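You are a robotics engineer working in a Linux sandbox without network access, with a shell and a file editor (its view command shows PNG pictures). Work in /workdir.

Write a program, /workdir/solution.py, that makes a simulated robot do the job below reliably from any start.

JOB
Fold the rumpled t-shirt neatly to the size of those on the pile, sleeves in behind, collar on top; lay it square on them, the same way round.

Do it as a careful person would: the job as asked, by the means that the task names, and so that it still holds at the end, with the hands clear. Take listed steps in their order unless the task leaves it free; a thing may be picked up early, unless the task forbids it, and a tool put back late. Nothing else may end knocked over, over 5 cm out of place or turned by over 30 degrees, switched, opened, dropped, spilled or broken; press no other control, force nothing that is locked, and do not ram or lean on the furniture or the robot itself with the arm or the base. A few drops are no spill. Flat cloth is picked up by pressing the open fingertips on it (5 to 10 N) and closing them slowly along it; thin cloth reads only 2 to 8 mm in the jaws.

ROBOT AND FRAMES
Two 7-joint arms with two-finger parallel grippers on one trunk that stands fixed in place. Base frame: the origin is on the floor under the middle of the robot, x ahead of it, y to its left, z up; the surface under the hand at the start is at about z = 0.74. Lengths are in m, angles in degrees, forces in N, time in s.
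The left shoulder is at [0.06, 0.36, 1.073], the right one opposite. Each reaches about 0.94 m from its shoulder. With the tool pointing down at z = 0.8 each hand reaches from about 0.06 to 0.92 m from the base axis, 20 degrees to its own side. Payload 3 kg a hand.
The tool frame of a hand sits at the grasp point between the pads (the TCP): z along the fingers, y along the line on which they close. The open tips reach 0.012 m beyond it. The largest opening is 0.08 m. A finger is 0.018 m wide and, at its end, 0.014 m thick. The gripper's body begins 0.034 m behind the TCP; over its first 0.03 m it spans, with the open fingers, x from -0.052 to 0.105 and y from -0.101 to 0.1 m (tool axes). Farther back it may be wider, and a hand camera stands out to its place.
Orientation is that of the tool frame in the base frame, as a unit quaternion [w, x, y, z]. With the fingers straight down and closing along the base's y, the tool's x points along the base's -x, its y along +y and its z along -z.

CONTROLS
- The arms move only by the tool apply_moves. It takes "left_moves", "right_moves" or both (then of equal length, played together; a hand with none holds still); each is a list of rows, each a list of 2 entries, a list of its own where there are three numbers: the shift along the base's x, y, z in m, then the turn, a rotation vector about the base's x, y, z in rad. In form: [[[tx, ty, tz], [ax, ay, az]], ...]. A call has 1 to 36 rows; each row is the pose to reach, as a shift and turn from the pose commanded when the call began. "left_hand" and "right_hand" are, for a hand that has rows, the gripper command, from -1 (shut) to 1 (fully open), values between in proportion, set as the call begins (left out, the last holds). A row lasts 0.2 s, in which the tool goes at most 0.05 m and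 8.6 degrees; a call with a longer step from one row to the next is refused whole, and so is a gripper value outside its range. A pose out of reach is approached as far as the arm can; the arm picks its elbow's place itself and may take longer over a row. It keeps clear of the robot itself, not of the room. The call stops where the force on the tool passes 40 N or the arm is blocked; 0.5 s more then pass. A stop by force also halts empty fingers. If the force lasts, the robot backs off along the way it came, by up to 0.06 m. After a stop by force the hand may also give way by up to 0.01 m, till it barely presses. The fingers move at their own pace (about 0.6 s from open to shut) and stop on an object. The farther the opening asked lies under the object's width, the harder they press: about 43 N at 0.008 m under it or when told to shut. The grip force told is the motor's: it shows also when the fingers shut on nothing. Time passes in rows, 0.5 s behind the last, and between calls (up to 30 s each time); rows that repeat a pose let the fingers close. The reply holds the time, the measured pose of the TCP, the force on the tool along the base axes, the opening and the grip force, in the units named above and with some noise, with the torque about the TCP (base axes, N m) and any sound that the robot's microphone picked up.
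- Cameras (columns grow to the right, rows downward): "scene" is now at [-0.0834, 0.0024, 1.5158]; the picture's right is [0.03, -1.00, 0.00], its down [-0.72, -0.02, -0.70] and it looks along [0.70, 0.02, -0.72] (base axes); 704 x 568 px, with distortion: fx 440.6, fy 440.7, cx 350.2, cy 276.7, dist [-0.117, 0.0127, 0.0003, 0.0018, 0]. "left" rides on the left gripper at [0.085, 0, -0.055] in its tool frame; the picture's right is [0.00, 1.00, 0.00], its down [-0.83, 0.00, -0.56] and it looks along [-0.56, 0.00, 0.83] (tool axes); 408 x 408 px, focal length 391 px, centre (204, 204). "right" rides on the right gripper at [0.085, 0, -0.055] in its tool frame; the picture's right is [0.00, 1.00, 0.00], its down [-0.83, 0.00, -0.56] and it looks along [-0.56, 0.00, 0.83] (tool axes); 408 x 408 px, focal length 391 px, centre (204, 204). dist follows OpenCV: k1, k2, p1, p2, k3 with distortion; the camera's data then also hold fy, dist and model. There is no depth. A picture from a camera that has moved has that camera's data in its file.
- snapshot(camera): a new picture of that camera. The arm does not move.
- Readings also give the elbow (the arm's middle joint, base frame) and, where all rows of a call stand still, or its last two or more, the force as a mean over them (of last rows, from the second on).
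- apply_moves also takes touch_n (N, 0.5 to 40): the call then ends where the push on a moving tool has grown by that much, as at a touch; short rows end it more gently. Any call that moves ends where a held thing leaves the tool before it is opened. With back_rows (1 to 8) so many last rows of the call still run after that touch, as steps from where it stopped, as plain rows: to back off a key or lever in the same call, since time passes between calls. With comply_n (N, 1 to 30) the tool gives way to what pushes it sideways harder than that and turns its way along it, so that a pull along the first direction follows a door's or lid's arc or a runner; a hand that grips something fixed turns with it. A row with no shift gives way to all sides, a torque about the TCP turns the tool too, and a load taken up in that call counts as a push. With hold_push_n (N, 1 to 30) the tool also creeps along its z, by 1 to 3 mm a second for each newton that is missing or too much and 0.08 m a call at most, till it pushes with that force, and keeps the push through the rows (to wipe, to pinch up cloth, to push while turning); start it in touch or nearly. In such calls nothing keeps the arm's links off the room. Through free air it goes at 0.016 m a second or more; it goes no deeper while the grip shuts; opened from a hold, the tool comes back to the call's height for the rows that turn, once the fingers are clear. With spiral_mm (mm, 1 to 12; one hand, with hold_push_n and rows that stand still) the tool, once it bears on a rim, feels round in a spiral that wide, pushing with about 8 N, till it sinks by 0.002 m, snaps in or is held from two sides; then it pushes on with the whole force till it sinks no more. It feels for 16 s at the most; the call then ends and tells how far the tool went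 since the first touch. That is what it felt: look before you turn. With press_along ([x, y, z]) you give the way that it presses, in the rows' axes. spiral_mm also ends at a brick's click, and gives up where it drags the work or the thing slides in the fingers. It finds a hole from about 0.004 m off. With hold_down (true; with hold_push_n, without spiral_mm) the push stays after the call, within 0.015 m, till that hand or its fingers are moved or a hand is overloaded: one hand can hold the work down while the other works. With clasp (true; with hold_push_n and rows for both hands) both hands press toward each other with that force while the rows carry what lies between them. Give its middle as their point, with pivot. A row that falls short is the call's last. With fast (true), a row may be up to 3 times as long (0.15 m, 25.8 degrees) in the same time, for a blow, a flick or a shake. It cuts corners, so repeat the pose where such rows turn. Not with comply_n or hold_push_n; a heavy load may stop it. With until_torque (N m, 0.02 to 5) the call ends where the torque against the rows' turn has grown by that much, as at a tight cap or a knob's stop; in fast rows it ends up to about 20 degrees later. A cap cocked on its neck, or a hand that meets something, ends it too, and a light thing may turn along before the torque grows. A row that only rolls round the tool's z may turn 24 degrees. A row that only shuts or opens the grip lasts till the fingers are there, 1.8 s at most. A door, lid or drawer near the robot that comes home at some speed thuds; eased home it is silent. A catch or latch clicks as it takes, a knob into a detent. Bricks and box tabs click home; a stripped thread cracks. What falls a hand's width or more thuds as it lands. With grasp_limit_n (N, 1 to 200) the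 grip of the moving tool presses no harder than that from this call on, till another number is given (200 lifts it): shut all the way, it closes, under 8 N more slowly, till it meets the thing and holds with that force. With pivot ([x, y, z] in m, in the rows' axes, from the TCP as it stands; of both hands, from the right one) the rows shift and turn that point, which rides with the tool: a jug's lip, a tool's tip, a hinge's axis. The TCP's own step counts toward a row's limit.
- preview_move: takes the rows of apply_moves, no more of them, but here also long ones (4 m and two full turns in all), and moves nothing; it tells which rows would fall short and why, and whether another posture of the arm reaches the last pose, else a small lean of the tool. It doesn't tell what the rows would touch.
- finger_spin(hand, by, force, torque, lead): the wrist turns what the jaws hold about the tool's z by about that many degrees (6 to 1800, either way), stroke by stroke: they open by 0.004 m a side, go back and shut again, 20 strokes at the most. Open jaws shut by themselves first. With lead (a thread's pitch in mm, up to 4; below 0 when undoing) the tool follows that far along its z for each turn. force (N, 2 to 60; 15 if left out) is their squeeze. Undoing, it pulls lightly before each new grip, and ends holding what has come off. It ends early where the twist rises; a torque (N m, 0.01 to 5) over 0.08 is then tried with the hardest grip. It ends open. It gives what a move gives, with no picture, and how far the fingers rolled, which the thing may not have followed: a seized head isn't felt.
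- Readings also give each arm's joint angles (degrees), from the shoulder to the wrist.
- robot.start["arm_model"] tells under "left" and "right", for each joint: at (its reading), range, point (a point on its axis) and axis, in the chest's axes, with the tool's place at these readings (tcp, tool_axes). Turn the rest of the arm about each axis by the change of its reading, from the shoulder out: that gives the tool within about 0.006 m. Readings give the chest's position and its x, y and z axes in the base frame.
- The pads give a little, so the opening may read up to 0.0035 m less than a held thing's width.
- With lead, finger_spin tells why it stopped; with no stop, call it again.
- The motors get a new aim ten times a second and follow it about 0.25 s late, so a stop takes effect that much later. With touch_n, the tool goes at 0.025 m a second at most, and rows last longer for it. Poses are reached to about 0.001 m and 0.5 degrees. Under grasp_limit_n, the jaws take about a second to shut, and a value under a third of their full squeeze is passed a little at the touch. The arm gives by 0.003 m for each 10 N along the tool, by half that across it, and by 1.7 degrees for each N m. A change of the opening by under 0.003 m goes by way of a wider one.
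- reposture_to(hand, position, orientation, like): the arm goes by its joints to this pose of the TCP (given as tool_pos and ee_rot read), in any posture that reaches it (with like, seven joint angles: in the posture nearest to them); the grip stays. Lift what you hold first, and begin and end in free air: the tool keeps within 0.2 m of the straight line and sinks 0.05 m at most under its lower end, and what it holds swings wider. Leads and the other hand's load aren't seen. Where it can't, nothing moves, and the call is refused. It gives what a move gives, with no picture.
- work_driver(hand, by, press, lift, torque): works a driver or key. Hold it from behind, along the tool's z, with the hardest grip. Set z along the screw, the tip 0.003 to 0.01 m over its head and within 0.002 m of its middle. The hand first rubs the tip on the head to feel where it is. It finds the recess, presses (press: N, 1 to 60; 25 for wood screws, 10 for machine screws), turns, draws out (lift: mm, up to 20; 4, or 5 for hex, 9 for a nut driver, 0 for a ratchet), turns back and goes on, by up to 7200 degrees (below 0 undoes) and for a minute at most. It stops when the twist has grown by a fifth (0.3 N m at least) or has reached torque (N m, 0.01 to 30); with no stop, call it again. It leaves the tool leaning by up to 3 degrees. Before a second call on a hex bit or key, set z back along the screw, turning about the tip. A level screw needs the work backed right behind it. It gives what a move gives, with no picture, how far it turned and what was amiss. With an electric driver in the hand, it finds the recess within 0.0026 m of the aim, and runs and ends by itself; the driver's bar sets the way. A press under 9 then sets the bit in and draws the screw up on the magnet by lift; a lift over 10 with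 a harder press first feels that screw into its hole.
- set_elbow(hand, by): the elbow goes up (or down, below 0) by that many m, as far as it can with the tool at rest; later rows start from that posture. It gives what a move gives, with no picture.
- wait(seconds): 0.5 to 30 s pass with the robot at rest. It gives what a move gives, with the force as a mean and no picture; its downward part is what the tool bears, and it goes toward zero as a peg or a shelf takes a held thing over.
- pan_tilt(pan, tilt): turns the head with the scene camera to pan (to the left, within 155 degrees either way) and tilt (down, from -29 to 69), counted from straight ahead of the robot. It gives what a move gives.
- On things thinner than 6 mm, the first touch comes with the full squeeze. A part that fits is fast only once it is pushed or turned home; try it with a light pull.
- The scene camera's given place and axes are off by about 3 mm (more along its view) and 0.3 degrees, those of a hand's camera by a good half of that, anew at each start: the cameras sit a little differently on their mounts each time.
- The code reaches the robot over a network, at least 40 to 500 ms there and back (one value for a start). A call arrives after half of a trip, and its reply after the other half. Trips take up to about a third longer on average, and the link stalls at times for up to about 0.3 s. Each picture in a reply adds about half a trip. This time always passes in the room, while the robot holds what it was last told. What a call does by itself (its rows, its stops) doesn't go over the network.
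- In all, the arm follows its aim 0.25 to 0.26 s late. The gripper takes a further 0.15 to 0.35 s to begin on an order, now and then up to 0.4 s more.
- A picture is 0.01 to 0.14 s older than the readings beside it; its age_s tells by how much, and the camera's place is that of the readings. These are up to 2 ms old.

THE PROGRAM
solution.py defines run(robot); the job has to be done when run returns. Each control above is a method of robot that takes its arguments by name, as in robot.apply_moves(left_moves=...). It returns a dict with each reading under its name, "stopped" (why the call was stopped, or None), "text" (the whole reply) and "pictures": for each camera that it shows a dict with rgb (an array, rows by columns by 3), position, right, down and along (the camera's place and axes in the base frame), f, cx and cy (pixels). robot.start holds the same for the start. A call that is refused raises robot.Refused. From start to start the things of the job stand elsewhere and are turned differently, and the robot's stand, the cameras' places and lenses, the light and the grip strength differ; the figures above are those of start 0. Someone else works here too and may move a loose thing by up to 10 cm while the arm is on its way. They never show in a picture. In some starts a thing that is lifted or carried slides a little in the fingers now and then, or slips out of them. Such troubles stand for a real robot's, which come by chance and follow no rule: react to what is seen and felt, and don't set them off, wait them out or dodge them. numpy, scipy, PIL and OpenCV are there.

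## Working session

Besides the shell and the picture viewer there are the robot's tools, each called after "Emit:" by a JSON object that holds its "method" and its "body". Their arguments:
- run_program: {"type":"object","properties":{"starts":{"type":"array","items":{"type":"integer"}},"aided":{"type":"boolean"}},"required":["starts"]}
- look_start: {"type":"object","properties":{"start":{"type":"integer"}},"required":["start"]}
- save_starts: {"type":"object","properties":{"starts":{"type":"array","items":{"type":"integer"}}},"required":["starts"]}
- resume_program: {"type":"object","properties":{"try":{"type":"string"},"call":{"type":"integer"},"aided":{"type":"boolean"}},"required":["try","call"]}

Start 0 reads:
clock: 0.0
left_tool_pos: [0.4803, 0.1916, 1.0969]
left_ee_rot: [0.0, 0.0, 1.0, 0.0]
left_wrist_force: [0.9, 0.3, 0.6]
left_moment: [-0.04, -0.01, 0.02]
left_grip_width: 0.0802
left_grasp_force: 0.1
left_joint angles: [12.1, -17.7, 9.0, 133.6, 3.0, 63.9, 19.4]
left_elbow: [0.0394, 0.3501, 1.3977]
right_tool_pos: [0.6196, -0.2773, 1.0806]
right_ee_rot: [0.0, 0.0, 1.0, 0.0]
right_wrist_force: [-0.2, 1.0, -0.3]
right_moment: [0.01, 0.01, -0.02]
right_grip_width: 0.0799
right_grasp_force: 0.0
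right_joint angles: [4.7, 2.6, 3.7, 113.8, -0.2, 63.5, 8.5]
right_elbow: [0.1573, -0.3462, 1.3846]
chest position: [0.0, 0.0, 1.073]
chest axes: [[1.0, 0.0004, 0.0], [-0.0004, 1.0, 0.0], [0.0, 0.0, 1.0]]
head pan, tilt: [1.8, 45.9]
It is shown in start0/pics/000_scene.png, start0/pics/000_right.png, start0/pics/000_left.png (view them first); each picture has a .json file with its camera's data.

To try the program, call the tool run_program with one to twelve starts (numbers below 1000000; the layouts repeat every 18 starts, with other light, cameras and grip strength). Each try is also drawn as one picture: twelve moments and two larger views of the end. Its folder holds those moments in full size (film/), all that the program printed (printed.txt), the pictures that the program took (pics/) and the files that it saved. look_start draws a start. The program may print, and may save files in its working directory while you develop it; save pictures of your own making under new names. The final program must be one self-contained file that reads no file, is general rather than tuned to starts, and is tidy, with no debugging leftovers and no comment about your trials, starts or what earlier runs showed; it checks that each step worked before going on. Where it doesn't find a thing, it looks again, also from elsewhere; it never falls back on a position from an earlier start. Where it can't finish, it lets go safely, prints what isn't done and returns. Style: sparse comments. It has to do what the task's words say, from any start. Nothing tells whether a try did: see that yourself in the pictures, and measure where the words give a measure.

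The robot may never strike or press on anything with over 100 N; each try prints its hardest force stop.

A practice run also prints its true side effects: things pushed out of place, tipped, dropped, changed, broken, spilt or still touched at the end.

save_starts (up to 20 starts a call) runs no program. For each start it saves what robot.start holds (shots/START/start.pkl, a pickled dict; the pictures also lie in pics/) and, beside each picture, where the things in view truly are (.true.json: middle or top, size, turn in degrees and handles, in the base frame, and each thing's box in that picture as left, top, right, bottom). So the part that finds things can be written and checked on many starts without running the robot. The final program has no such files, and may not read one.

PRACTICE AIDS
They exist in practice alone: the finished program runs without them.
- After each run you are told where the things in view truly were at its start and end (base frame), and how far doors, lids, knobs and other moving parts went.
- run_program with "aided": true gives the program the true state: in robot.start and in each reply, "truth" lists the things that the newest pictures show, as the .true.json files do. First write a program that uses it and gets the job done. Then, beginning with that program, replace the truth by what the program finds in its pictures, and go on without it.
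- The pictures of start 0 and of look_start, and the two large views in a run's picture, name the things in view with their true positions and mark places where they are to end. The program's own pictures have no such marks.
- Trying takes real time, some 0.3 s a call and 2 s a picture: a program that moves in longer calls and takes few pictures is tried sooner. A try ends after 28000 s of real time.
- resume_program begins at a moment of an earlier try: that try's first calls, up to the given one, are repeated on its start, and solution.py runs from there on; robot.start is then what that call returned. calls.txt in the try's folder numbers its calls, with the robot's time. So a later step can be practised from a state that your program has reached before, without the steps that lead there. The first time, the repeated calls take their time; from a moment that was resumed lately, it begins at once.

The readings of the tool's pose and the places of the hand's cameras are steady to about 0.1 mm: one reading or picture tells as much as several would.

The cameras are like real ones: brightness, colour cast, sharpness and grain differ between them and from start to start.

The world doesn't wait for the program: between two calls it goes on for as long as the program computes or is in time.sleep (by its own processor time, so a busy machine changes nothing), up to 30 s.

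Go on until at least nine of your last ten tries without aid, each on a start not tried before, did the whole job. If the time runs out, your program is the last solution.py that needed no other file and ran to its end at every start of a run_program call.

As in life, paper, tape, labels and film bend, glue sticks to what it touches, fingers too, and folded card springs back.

```bash
cd /workdir; ls -laR . | head -50; cat start0/pics/*.json; nproc; free -g; python3 -c "import numpy, scipy, cv2; print(numpy.__version__, scipy.__version__, cv2.__version__)"; pip list 2>/dev/null
```

```text
.:
total 16
drwxr-xr-x  4 agent agent 4096 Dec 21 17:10 .
drwxr-xr-x 22 root  root  4096 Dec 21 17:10 ..
drwxr-xr-x  2 agent agent 4096 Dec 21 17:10 pics
drwxr-xr-x  3 agent agent 4096 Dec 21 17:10 start0

./pics:
total 8
drwxr-xr-x 2 agent agent 4096 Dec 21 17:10 .
drwxr-xr-x 4 agent agent 4096 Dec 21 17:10 ..

./start0:
total 12
drwxr-xr-x 3 agent agent 4096 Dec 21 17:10 .
drwxr-xr-x 4 agent agent 4096 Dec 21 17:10 ..
drwxr-xr-x 2 agent agent 4096 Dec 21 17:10 pics

./start0/pics:
total 832
drwxr-xr-x 2 agent agent   4096 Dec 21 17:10 .
drwxr-xr-x 3 agent agent   4096 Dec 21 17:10 ..
-rw-r--r-- 1 agent agent    194 Jan  1  1970 000_left.json
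-rw-r--r-- 1 agent agent 166901 Jan  1  1970 000_left.png
-rw-r--r-- 1 agent agent    196 Jan  1  1970 000_right.json
-rw-r--r-- 1 agent agent 176405 Jan  1  1970 000_right.png
-rw-r--r-- 1 agent agent    274 Jan  1  1970 000_scene.json
-rw-r--r-- 1 agent agent 482547 Jan  1  1970 000_scene.png
{"position": [0.3951, 0.1913, 1.152], "right": [-0.0005, 1.0, 0.0001], "down": [0.8273, 0.0004, 0.5618], "along": [0.5618, 0.0004, -0.8273], "f": 391.4, "cx": 204.0, "cy": 204.0, "age_s": 0.032}{"position": [0.535, -0.2772, 1.1353], "right": [-0.0008, 1.0, -0.0001], "down": [0.8273, 0.0008, 0.5619], "along": [0.5619, 0.0005, -0.8273], "f": 391.4, "cx": 204.0, "cy": 204.0, "age_s": 0.044}{"position": [-0.0834, 0.0024, 1.5158], "right": [0.031, -0.9995, 0.0], "down": [-0.7176, -0.0223, -0.6961], "along": [0.6957, 0.0216, -0.718], "f": 440.6, "cx": 350.2, "cy": 276.7, "fy": 440.7, "dist": [-0.117, 0.0127, 0.0003, 0.0018, 0], "model": "radial", "age_s": 0.023}2
               total        used        free      shared  buff/cache   available
Mem:               3           0           3           0           0           3
Swap:              0           0           0
2.3.5 1.16.1 4.12.0
```

View /workdir/start0/pics/000_scene.png

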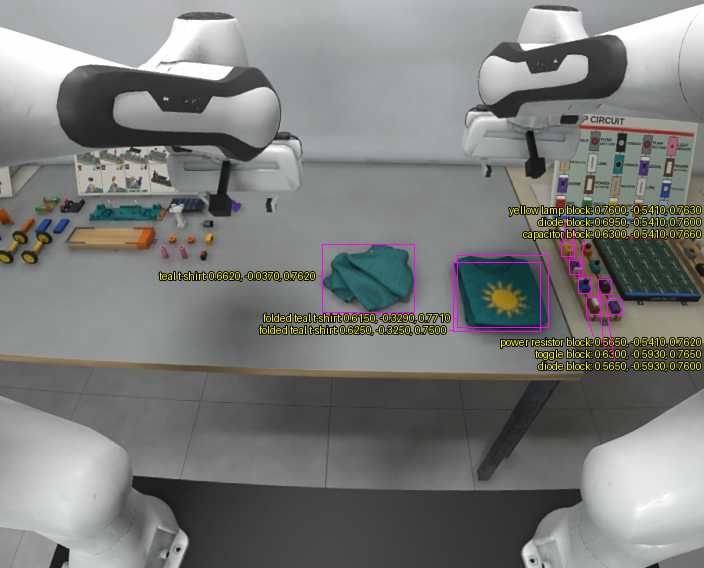

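View /workdir/start0/pics/000_left.png

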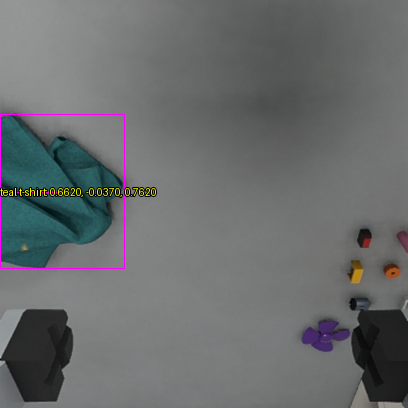

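View /workdir/start0/pics/000_right.png

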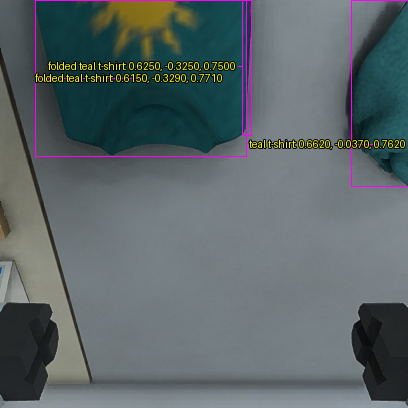

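Emit:
{"method": "save_starts", "body": {"starts": [0,1,2,3,4,5,6,7,8,9,10,11,12,13,14,15,16,17]}}

```text
shots/0: start.pkl, pics/000_scene.true.json, pics/000_right.true.json, pics/000_left.true.json
shots/1: start.pkl, pics/000_scene.true.json, pics/000_right.true.json, pics/000_left.true.json
shots/2: start.pkl, pics/000_scene.true.json, pics/000_right.true.json, pics/000_left.true.json
shots/3: start.pkl, pics/000_scene.true.json, pics/000_right.true.json, pics/000_left.true.json
shots/4: start.pkl, pics/000_scene.true.json, pics/000_right.true.json, pics/000_left.true.json
shots/5: start.pkl, pics/000_scene.true.json, pics/000_right.true.json, pics/000_left.true.json
shots/6: start.pkl, pics/000_scene.true.json, pics/000_right.true.json, pics/000_left.true.json
shots/7: start.pkl, pics/000_scene.true.json, pics/000_right.true.json, pics/000_left.true.json
shots/8: start.pkl, pics/000_scene.true.json, pics/000_right.true.json, pics/000_left.true.json
shots/9: start.pkl, pics/000_scene.true.json, pics/000_right.true.json, pics/000_left.true.json
shots/10: start.pkl, pics/000_scene.true.json, pics/000_right.true.json, pics/000_left.true.json
shots/11: start.pkl, pics/000_scene.true.json, pics/000_right.true.json, pics/000_left.true.json
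shots/12: start.pkl, pics/000_scene.true.json, pics/000_right.true.json, pics/000_left.true.json
shots/13: start.pkl, pics/000_scene.true.json, pics/000_right.true.json, pics/000_left.true.json
shots/14: start.pkl, pics/000_scene.true.json, pics/000_right.true.json, pics/000_left.true.json
shots/15: start.pkl, pics/000_scene.true.json, pics/000_right.true.json, pics/000_left.true.json
shots/16: start.pkl, pics/000_scene.true.json, pics/000_right.true.json, pics/000_left.true.json
shots/17: start.pkl, pics/000_scene.true.json, pics/000_right.true.json, pics/000_left.true.json
```

Emit:
{"method": "look_start", "body": {"start": 1}}

```text
clock: 0.0
left_tool_pos: [0.5404, 0.1984, 1.0085]
left_ee_rot: [0.0, 0.0, 1.0, 0.0]
left_wrist_force: [0.6, 0.5, 0.2]
left_moment: [0.0, 0.0, -0.02]
left_grip_width: 0.08
left_grasp_force: 0.0
left_joint angles: [13.9, -2.6, 4.7, 131.5, 0.3, 51.1, 18.4]
left_elbow: [0.123, 0.3341, 1.3898]
right_tool_pos: [0.63, -0.3011, 1.0127]
right_ee_rot: [0.0, 0.0, 1.0, 0.0]
right_wrist_force: [-0.1, 0.3, -0.6]
right_moment: [-0.01, 0.0, 0.0]
right_grip_width: 0.0795
right_grasp_force: 0.0
right_joint angles: [5.3, 7.7, 0.6, 117.7, -0.1, 54.6, 6.0]
right_elbow: [0.1841, -0.3464, 1.3741]
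chest position: [-0.0001, -0.0001, 1.073]
chest axes: [[1.0, 0.0, 0.0], [0.0, 1.0, 0.0], [0.0, 0.0, 1.0]]
head pan, tilt: [-0.5, 47.4]
pictures: runs/002_start1/pics/000_scene.png, runs/002_start1/pics/000_right.png, runs/002_start1/pics/000_left.png
```

```bash
cd /workdir; ls shots/0 shots/0/pics; cat shots/0/pics/000_scene.true.json | head -c 2500; echo; python3 -c "
import pickle
s=pickle.load(open('shots/0/start.pkl','rb'))
for k,v in s.items():
    if k=='pictures':
        for c,p in v.items(): print(c,{a:(b if a!='rgb' else b.shape) for a,b in p.items()})
    else: print(k,repr(v))
"
python3 -c "
import json
for i in range(18):
    t=json.load(open(f'shots/{i}/pics/000_scene.true.json'))
    t=t if isinstance(t,list) else t.get('things',t)
    print(i)
    for x in t:
        if 'shirt' in json.dumps(x): print('  ',x)
"
python3 -c "
import cv2,numpy as np
ims=[cv2.imread(f'shots/{i}/pics/000_scene.png') for i in range(18)]
print([i.shape for i in ims])
for k in range(3):
    a=[cv2.resize(x,(704,568)) for x in ims[k*6:k*6+6]]
    cv2.imwrite(f'pics/m{k}.png',np.vstack([np.hstack(a[:3]),np.hstack(a[3:])]))
"
```

```text
shots/0:
pics
start.pkl

shots/0/pics:
000_left.json
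000_left.png
000_left.true.json
000_right.json
000_right.png
000_right.true.json
000_scene.json
000_scene.png
000_scene.true.json
{"time_s": 0.0, "things": [{"name": "teal t-shirt", "centre": [0.662, -0.037, 0.762], "corners": [[0.551, -0.023, 0.755], [0.639, -0.129, 0.757], [0.773, -0.036, 0.75], [0.641, 0.09, 0.745]], "top_z": 0.805, "box": [322, 244, 414, 312]}, {"name": "folded teal t-shirt", "centre": [0.615, -0.329, 0.771], "size": [0.189, 0.229, 0.021], "yaw": -89.0, "tilt": 0, "foot_top_z": [0.761, 0.782], "box": [457, 255, 548, 327]}, {"name": "folded teal t-shirt", "centre": [0.625, -0.325, 0.75], "size": [0.189, 0.229, 0.021], "yaw": -91.0, "tilt": 0, "foot_top_z": [0.738, 0.762], "box": [453, 262, 540, 331]}, {"name": "capacitor block", "centre": [0.63, -0.541, 0.766], "size": [0.018, 0.034, 0.048], "yaw": -90.0, "tilt": 0, "foot_top_z": [0.742, 0.79], "box": [578, 277, 591, 293]}, {"name": "power resistor block", "centre": [0.565, -0.541, 0.762], "size": [0.018, 0.034, 0.04], "yaw": -90.0, "tilt": 0, "foot_top_z": [0.742, 0.782], "box": [586, 297, 600, 314]}, {"name": "diode block", "centre": [0.695, -0.541, 0.76], "size": [0.018, 0.034, 0.036], "yaw": 90.0, "tilt": 0, "foot_top_z": [0.742, 0.778], "box": [569, 260, 582, 274]}, {"name": "yellow lamp block", "centre": [0.76, -0.541, 0.763], "size": [0.018, 0.034, 0.042], "yaw": -90.0, "tilt": 0, "foot_top_z": [0.742, 0.784], "box": [561, 243, 574, 256]}, {"name": "toggle block", "centre": [0.63, -0.593, 0.765], "size": [0.018, 0.034, 0.046], "yaw": 90.0, "tilt": 0, "foot_top_z": [0.742, 0.788], "box": [598, 279, 611, 294]}, {"name": "diode block", "centre": [0.565, -0.593, 0.76], "size": [0.018, 0.034, 0.036], "yaw": -90.0, "tilt": 0, "foot_top_z": [0.742, 0.778], "box": [607, 299, 622, 314]}]}
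stopped None
text 'clock: 0.0\nleft_tool_pos: [0.4803, 0.1916, 1.0969]\nleft_ee_rot: [0.0, 0.0, 1.0, 0.0]\nleft_wrist_force: [0.9, 0.3, 0.6]\nleft_moment: [-0.04, -0.01, 0.02]\nleft_grip_width: 0.0802\nleft_grasp_force: 0.1\nleft_joint angles: [12.1, -17.7, 9.0, 133.6, 3.0, 63.9, 19.4]\nleft_elbow: [0.0394, 0.3501, 1.3977]\nright_tool_pos: [0.6196, -0.2773, 1.0806]\nright_ee_rot: [0.0, 0.0, 1.0, 0.0]\nright_wrist_force: [-0.2, 1.0, -0.3]\nright_moment: [0.01, 0.01, -0.02]\nright_grip_width: 0.0799\nright_grasp_force: 0.0\nright_joint angles: [4.7, 2.6, 3.7, 113.8, -0.2, 63.5, 8.5]\nright_elbow: [0.1573, -0.3462, 1.3846]\nchest position: [0.0, 0.0, 1.073]\nchest axes: [[1.0, 0.0004, 0.0], [-0.0004, 1.0, 0.0], [0.0, 0.0, 1.0]]\nhead pan, tilt: [1.8, 45.9]'
clock 0.0
left_tool_pos [0.4803, 0.1916, 1.0969]
left_ee_rot [0.0, 0.0, 1.0, 0.0]
left_wrist_force [0.9, 0.3, 0.6]
left_moment [-0.04, -0.01, 0.02]
left_grip_width 0.0802
left_grasp_force 0.1
left_joint angles [12.1, -17.7, 9.0, 133.6, 3.0, 63.9, 19.4]
left_elbow [0.0394, 0.3501, 1.3977]
right_tool_pos [0.6196, -0.2773, 1.0806]
right_ee_rot [0.0, 0.0, 1.0, 0.0]
right_wrist_force [-0.2, 1.0, -0.3]
right_moment [0.01, 0.01, -0.02]
right_grip_width 0.0799
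right_grasp_force 0.0
right_joint angles [4.7, 2.6, 3.7, 113.8, -0.2, 63.5, 8.5]
right_elbow [0.1573, -0.3462, 1.3846]
chest position [0.0, 0.0, 1.073]
chest axes [[1.0, 0.0004, 0.0], [-0.0004, 1.0, 0.0], [0.0, 0.0, 1.0]]
head pan, tilt [1.8, 45.9]
scene {'position': array([-0.0834,  0.0024,  1.5158]), 'right': array([ 0.031 , -0.9995,  0.    ]), 'down': array([-0.7176, -0.0223, -0.6961]), 'along': array([ 0.6957,  0.0216, -0.718 ]), 'f': 440.6, 'cx': 350.2, 'cy': 276.7, 'fy': 440.7, 'dist': array([-0.117 ,  0.0127,  0.0003,  0.0018,  0.    ]), 'model': 'radial', 'age_s': 0.023, 'rgb': (568, 704, 3)}
right {'position': array([ 0.535 , -0.2772,  1.1353]), 'right': array([-8.e-04,  1.e+00, -1.e-04]), 'down': array([8.273e-01, 8.000e-04, 5.619e-01]), 'along': array([ 5.619e-01,  5.000e-04, -8.273e-01]), 'f': 391.4, 'cx': 204.0, 'cy': 204.0, 'age_s': 0.044, 'rgb': (408, 408, 3)}
left {'position': array([0.3951, 0.1913, 1.152 ]), 'right': array([-5.e-04,  1.e+00,  1.e-04]), 'down': array([8.273e-01, 4.000e-04, 5.618e-01]), 'along': array([ 5.618e-01,  4.000e-04, -8.273e-01]), 'f': 391.4, 'cx': 204.0, 'cy': 204.0, 'age_s': 0.032, 'rgb': (408, 408, 3)}
arm_model {'left': {'at': [12.14, -17.69, 9.0, 133.62, 3.04, 63.9, 19.41], 'range': [[-164.0, 164.0], [-99.0, 99.0], [-164.0, 164.0], [6.0, 174.0], [-164.0, 164.0], [-33.0, 179.0], [-209.0, 119.0]], 'point': [[0.06, 0.36, 0.0], [0.06, 0.36, 0.0], [-0.0339, 0.3802, 0.3011], [0.0393, 0.3512, 0.3258], [0.3973, 0.2206, 0.2308], [0.3973, 0.2206, 0.2308], [0.4803, 0.1914, 0.1238]], 'axis': [[0.0, 0.0, -1.0], [0.2104, 0.9776, 0.0], [0.2971, -0.0639, -0.9527], [0.3536, 0.9342, 0.0476], [-0.8471, 0.2982, 0.44], [0.332, 0.9433, -0.0001], [0.0001, 0.0, 1.0]], 'slides': [False, False, False, False, False, False, False], 'tcp': [0.4803, 0.1914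, 0.0238], 'tool_axes': [[-1.0, -0.0003, 0.0001], [-0.0003, 1.0, 0.0], [-0.0001, 0.0, -1.0]]}, 'right': {'at': [4.7, 2.65, 3.75, 113.81, -0.2, 63.54, 8.5], 'range': [[-164.0, 164.0], [-99.0, 99.0], [-164.0, 164.0], [6.0, 174.0], [-164.0, 164.0], [-33.0, 179.0], [-209.0, 119.0]], 'point': [[0.06, -0.36, 0.0], [0.06, -0.36, 0.0], [0.0746, -0.3588, 0.3157], [0.1561, -0.3467, 0.3119], [0.5325, -0.2906, 0.2147], [0.5325, -0.2906, 0.2147], [0.6195, -0.2775, 0.1077]], 'axis': [[0.0, 0.0, 1.0], [-0.0819, 0.9966, 0.0], [0.0461, 0.0038, 0.9989], [-0.1468, 0.9892, 0.003], [0.8854, 0.1327, -0.4454], [-0.1483, 0.989, 0.0], [0.0001, 0.0, -1.0]], 'slides': [False, False, False, False, False, False, False], 'tcp': [0.6195, -0.2775, 0.0077], 'tool_axes': [[-1.0, -0.0005, -0.0001], [-0.0005, 1.0, 0.0], [0.0001, 0.0, -1.0]]}}
0
   {'name': 'teal t-shirt', 'centre': [0.662, -0.037, 0.762], 'corners': [[0.551, -0.023, 0.755], [0.639, -0.129, 0.757], [0.773, -0.036, 0.75], [0.641, 0.09, 0.745]], 'top_z': 0.805, 'box': [322, 244, 414, 312]}
   {'name': 'folded teal t-shirt', 'centre': [0.615, -0.329, 0.771], 'size': [0.189, 0.229, 0.021], 'yaw': -89.0, 'tilt': 0, 'foot_top_z': [0.761, 0.782], 'box': [457, 255, 548, 327]}
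   {'name': 'folded teal t-shirt', 'centre': [0.625, -0.325, 0.75], 'size': [0.189, 0.229, 0.021], 'yaw': -91.0, 'tilt': 0, 'foot_top_z': [0.738, 0.762], 'box': [453, 262, 540, 331]}
1
   {'name': 'teal t-shirt', 'centre': [0.593, -0.026, 0.762], 'corners': [[0.486, -0.058, 0.755], [0.61, -0.12, 0.756], [0.694, 0.02, 0.75], [0.522, 0.082, 0.745]], 'top_z': 0.805, 'box': [315, 252, 396, 315]}
   {'name': 'folded teal t-shirt', 'centre': [0.515, -0.33, 0.771], 'size': [0.189, 0.229, 0.021], 'yaw': -89.0, 'tilt': 0, 'foot_top_z': [0.761, 0.782], 'box': [437, 267, 523, 337]}
   {'name': 'folded teal t-shirt', 'centre': [0.525, -0.326, 0.75], 'size': [0.189, 0.229, 0.021], 'yaw': -91.0, 'tilt': 0, 'foot_top_z': [0.738, 0.762], 'box': [434, 276, 515, 341]}
2
   {'name': 'teal t-shirt', 'centre': [0.675, -0.026, 0.762], 'corners': [[0.572, -0.07, 0.755], [0.702, -0.117, 0.756], [0.771, 0.031, 0.75], [0.592, 0.073, 0.745]], 'top_z': 0.805, 'box': [327, 246, 404, 305]}
   {'name': 'folded teal t-shirt', 'centre': [0.615, -0.279, 0.771], 'size': [0.189, 0.229, 0.021], 'yaw': -89.0, 'tilt': 0, 'foot_top_z': [0.761, 0.782], 'box': [424, 259, 501, 321]}
   {'name': 'folded teal t-shirt', 'centre': [0.625, -0.275, 0.75], 'size': [0.189, 0.229, 0.021], 'yaw': -91.0, 'tilt': 0, 'foot_top_z': [0.738, 0.762], 'box': [420, 265, 494, 324]}
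3
   {'name': 'teal t-shirt', 'centre': [0.649, 0.061, 0.762], 'corners': [[0.539, 0.082, 0.755], [0.62, -0.03, 0.757], [0.76, 0.054, 0.75], [0.636, 0.189, 0.745]], 'top_z': 0.805, 'box': [237, 247, 322, 312]}
   {'name': 'folded teal t-shirt', 'centre': [0.565, -0.229, 0.771], 'size': [0.189, 0.229, 0.021], 'yaw': -89.0, 'tilt': 0, 'foot_top_z': [0.761, 0.782], 'box': [360, 254, 447, 323]}
   {'name': 'folded teal t-shirt', 'centre': [0.575, -0.225, 0.75], 'size': [0.189, 0.229, 0.021], 'yaw': -91.0, 'tilt': 0, 'foot_top_z': [0.738, 0.762], 'box': [359, 267, 441, 326]}
4
   {'name': 'teal t-shirt', 'centre': [0.58, -0.037, 0.762], 'corners': [[0.469, -0.056, 0.755], [0.585, -0.132, 0.756], [0.686, -0.005, 0.75], [0.523, 0.078, 0.745]], 'top_z': 0.805, 'box': [338, 239, 424, 307]}
   {'name': 'folded teal t-shirt', 'centre': [0.565, -0.28, 0.771], 'size': [0.189, 0.229, 0.021], 'yaw': -89.0, 'tilt': 0, 'foot_top_z': [0.761, 0.782], 'box': [444, 243, 525, 314]}
   {'name': 'folded teal t-shirt', 'centre': [0.575, -0.276, 0.75], 'size': [0.189, 0.229, 0.021], 'yaw': -91.0, 'tilt': 0, 'foot_top_z': [0.738, 0.762], 'box': [441, 250, 519, 318]}
5
   {'name': 'teal t-shirt', 'centre': [0.719, 0.063, 0.762], 'corners': [[0.613, 0.028, 0.755], [0.738, -0.03, 0.756], [0.819, 0.112, 0.75], [0.646, 0.169, 0.745]], 'top_z': 0.805, 'box': [293, 249, 377, 312]}
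   {'name': 'folded teal t-shirt', 'centre': [0.665, -0.279, 0.771], 'size': [0.189, 0.229, 0.021], 'yaw': -89.0, 'tilt': 0, 'foot_top_z': [0.761, 0.782], 'box': [435, 264, 519, 330]}
   {'name': 'folded teal t-shirt', 'centre': [0.675, -0.275, 0.75], 'size': [0.189, 0.229, 0.021], 'yaw': -91.0, 'tilt': 0, 'foot_top_z': [0.738, 0.762], 'box': [432, 271, 512, 335]}
6
   {'name': 'teal t-shirt', 'centre': [0.531, -0.027, 0.762], 'corners': [[0.421, -0.049, 0.755], [0.539, -0.122, 0.757], [0.636, 0.009, 0.75], [0.471, 0.087, 0.745]], 'top_z': 0.805, 'box': [381, 188, 480, 269]}
   {'name': 'folded teal t-shirt', 'centre': [0.465, -0.33, 0.771], 'size': [0.189, 0.229, 0.021], 'yaw': -89.0, 'tilt': 0, 'foot_top_z': [0.761, 0.782], 'box': [533, 227, 622, 326]}
   {'name': 'folded teal t-shirt', 'centre': [0.475, -0.326, 0.75], 'size': [0.189, 0.229, 0.021], 'yaw': -91.0, 'tilt': 0, 'foot_top_z': [0.738, 0.762], 'box': [528, 233, 610, 328]}
7
   {'name': 'teal t-shirt', 'centre': [0.676, -0.011, 0.762], 'corners': [[0.577, -0.063, 0.755], [0.71, -0.1, 0.756], [0.767, 0.053, 0.75], [0.586, 0.081, 0.745]], 'top_z': 0.805, 'box': [321, 254, 395, 312]}
   {'name': 'folded teal t-shirt', 'centre': [0.615, -0.279, 0.771], 'size': [0.189, 0.229, 0.021], 'yaw': -89.0, 'tilt': 0, 'foot_top_z': [0.761, 0.782], 'box': [419, 267, 496, 328]}
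   {'name': 'folded teal t-shirt', 'centre': [0.625, -0.275, 0.75], 'size': [0.189, 0.229, 0.021], 'yaw': -91.0, 'tilt': 0, 'foot_top_z': [0.738, 0.762], 'box': [417, 275, 490, 331]}
8
   {'name': 'teal t-shirt', 'centre': [0.59, -0.116, 0.762], 'corners': [[0.482, -0.147, 0.755], [0.605, -0.21, 0.756], [0.692, -0.071, 0.75], [0.52, -0.008, 0.745]], 'top_z': 0.805, 'box': [320, 246, 413, 319]}
   {'name': 'folded teal t-shirt', 'centre': [0.515, -0.43, 0.771], 'size': [0.189, 0.229, 0.021], 'yaw': -89.0, 'tilt': 0, 'foot_top_z': [0.761, 0.782], 'box': [460, 256, 561, 334]}
   {'name': 'folded teal t-shirt', 'centre': [0.525, -0.426, 0.75], 'size': [0.189, 0.229, 0.021], 'yaw': -91.0, 'tilt': 0, 'foot_top_z': [0.738, 0.762], 'box': [456, 267, 553, 337]}
9
   {'name': 'teal t-shirt', 'centre': [0.693, -0.079, 0.762], 'corners': [[0.581, -0.08, 0.755], [0.683, -0.174, 0.756], [0.803, -0.063, 0.75], [0.655, 0.044, 0.745]], 'top_z': 0.805, 'box': [363, 214, 445, 275]}
   {'name': 'folded teal t-shirt', 'centre': [0.665, -0.379, 0.771], 'size': [0.189, 0.229, 0.021], 'yaw': -89.0, 'tilt': 0, 'foot_top_z': [0.761, 0.782], 'box': [485, 225, 564, 287]}
   {'name': 'folded teal t-shirt', 'centre': [0.675, -0.375, 0.75], 'size': [0.189, 0.229, 0.021], 'yaw': -91.0, 'tilt': 0, 'foot_top_z': [0.738, 0.762], 'box': [482, 230, 556, 291]}
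10
   {'name': 'teal t-shirt', 'centre': [0.459, -0.016, 0.762], 'corners': [[0.348, -0.03, 0.755], [0.46, -0.112, 0.756], [0.567, 0.011, 0.75], [0.408, 0.102, 0.745]], 'top_z': 0.805, 'box': [286, 240, 369, 311]}
   {'name': 'folded teal t-shirt', 'centre': [0.465, -0.33, 0.771], 'size': [0.189, 0.229, 0.021], 'yaw': -89.0, 'tilt': 0, 'foot_top_z': [0.761, 0.782], 'box': [410, 225, 495, 295]}
   {'name': 'folded teal t-shirt', 'centre': [0.475, -0.326, 0.75], 'size': [0.189, 0.229, 0.021], 'yaw': -91.0, 'tilt': 0, 'foot_top_z': [0.738, 0.762], 'box': [408, 236, 488, 298]}
11
   {'name': 'teal t-shirt', 'centre': [0.64, -0.182, 0.762], 'corners': [[0.531, -0.157, 0.755], [0.608, -0.272, 0.756], [0.75, -0.192, 0.75], [0.631, -0.054, 0.745]], 'top_z': 0.805, 'box': [364, 326, 453, 393]}
   {'name': 'folded teal t-shirt', 'centre': [0.615, -0.48, 0.771], 'size': [0.189, 0.229, 0.021], 'yaw': -89.0, 'tilt': 0, 'foot_top_z': [0.761, 0.782], 'box': [488, 326, 582, 395]}
   {'name': 'folded teal t-shirt', 'centre': [0.625, -0.476, 0.75], 'size': [0.189, 0.229, 0.021], 'yaw': -91.0, 'tilt': 0, 'foot_top_z': [0.738, 0.762], 'box': [484, 333, 575, 398]}
12
   {'name': 'teal t-shirt', 'centre': [0.535, -0.031, 0.762], 'corners': [[0.426, -0.003, 0.755], [0.5, -0.12, 0.757], [0.645, -0.044, 0.75], [0.53, 0.098, 0.745]], 'top_z': 0.805, 'box': [311, 237, 391, 300]}
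   {'name': 'folded teal t-shirt', 'centre': [0.565, -0.329, 0.771], 'size': [0.189, 0.229, 0.021], 'yaw': -89.0, 'tilt': 0, 'foot_top_z': [0.761, 0.782], 'box': [427, 226, 503, 286]}
   {'name': 'folded teal t-shirt', 'centre': [0.575, -0.325, 0.75], 'size': [0.189, 0.229, 0.021], 'yaw': -91.0, 'tilt': 0, 'foot_top_z': [0.738, 0.762], 'box': [425, 233, 496, 289]}
13
   {'name': 'teal t-shirt', 'centre': [0.582, -0.068, 0.762], 'corners': [[0.488, -0.129, 0.755], [0.624, -0.154, 0.756], [0.666, 0.004, 0.75], [0.484, 0.015, 0.745]], 'top_z': 0.805, 'box': [302, 243, 384, 314]}
   {'name': 'folded teal t-shirt', 'centre': [0.515, -0.379, 0.771], 'size': [0.189, 0.229, 0.021], 'yaw': -89.0, 'tilt': 0, 'foot_top_z': [0.761, 0.782], 'box': [424, 249, 515, 320]}
   {'name': 'folded teal t-shirt', 'centre': [0.525, -0.375, 0.75], 'size': [0.189, 0.229, 0.021], 'yaw': -91.0, 'tilt': 0, 'foot_top_z': [0.738, 0.762], 'box': [421, 261, 507, 323]}
14
   {'name': 'teal t-shirt', 'centre': [0.554, -0.025, 0.762], 'corners': [[0.444, -0.044, 0.755], [0.559, -0.12, 0.756], [0.66, 0.008, 0.75], [0.496, 0.09, 0.745]], 'top_z': 0.805, 'box': [280, 235, 357, 297]}
   {'name': 'folded teal t-shirt', 'centre': [0.515, -0.279, 0.771], 'size': [0.189, 0.229, 0.021], 'yaw': -89.0, 'tilt': 0, 'foot_top_z': [0.761, 0.782], 'box': [376, 230, 456, 295]}
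   {'name': 'folded teal t-shirt', 'centre': [0.525, -0.275, 0.75], 'size': [0.189, 0.229, 0.021], 'yaw': -91.0, 'tilt': 0, 'foot_top_z': [0.738, 0.762], 'box': [374, 242, 450, 298]}
15
   {'name': 'teal t-shirt', 'centre': [0.671, 0.046, 0.762], 'corners': [[0.559, 0.049, 0.755], [0.657, -0.048, 0.757], [0.781, 0.057, 0.75], [0.638, 0.17, 0.745]], 'top_z': 0.805, 'box': [310, 248, 399, 315]}
   {'name': 'folded teal t-shirt', 'centre': [0.615, -0.279, 0.771], 'size': [0.189, 0.229, 0.021], 'yaw': -89.0, 'tilt': 0, 'foot_top_z': [0.761, 0.782], 'box': [455, 266, 542, 339]}
   {'name': 'folded teal t-shirt', 'centre': [0.625, -0.275, 0.75], 'size': [0.189, 0.229, 0.021], 'yaw': -91.0, 'tilt': 0, 'foot_top_z': [0.738, 0.762], 'box': [452, 273, 534, 343]}
16
   {'name': 'teal t-shirt', 'centre': [0.577, 0.061, 0.762], 'corners': [[0.47, 0.029, 0.755], [0.594, -0.032, 0.757], [0.678, 0.107, 0.75], [0.506, 0.169, 0.745]], 'top_z': 0.805, 'box': [326, 243, 422, 319]}
   {'name': 'folded teal t-shirt', 'centre': [0.565, -0.229, 0.771], 'size': [0.189, 0.229, 0.021], 'yaw': -89.0, 'tilt': 0, 'foot_top_z': [0.761, 0.782], 'box': [467, 256, 555, 339]}
   {'name': 'folded teal t-shirt', 'centre': [0.575, -0.225, 0.75], 'size': [0.189, 0.229, 0.021], 'yaw': -91.0, 'tilt': 0, 'foot_top_z': [0.738, 0.762], 'box': [464, 262, 546, 343]}
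17
   {'name': 'teal t-shirt', 'centre': [0.583, 0.263, 0.762], 'corners': [[0.475, 0.293, 0.755], [0.547, 0.175, 0.756], [0.693, 0.248, 0.75], [0.581, 0.392, 0.745]], 'top_z': 0.805, 'box': [299, 247, 381, 306]}
   {'name': 'folded teal t-shirt', 'centre': [0.565, -0.03, 0.771], 'size': [0.189, 0.229, 0.021], 'yaw': -89.0, 'tilt': 0, 'foot_top_z': [0.761, 0.782], 'box': [415, 269, 496, 350]}
   {'name': 'folded teal t-shirt', 'centre': [0.575, -0.026, 0.75], 'size': [0.189, 0.229, 0.021], 'yaw': -91.0, 'tilt': 0, 'foot_top_z': [0.738, 0.762], 'box': [411, 274, 483, 353]}
[(568, 704, 3), (568, 704, 3), (568, 704, 3), (568, 704, 3), (568, 704, 3), (568, 704, 3), (568, 704, 3), (568, 704, 3), (568, 704, 3), (568, 704, 3), (568, 704, 3), (568, 704, 3), (568, 704, 3), (568, 704, 3), (568, 704, 3), (568, 704, 3), (568, 704, 3), (568, 704, 3)]
```

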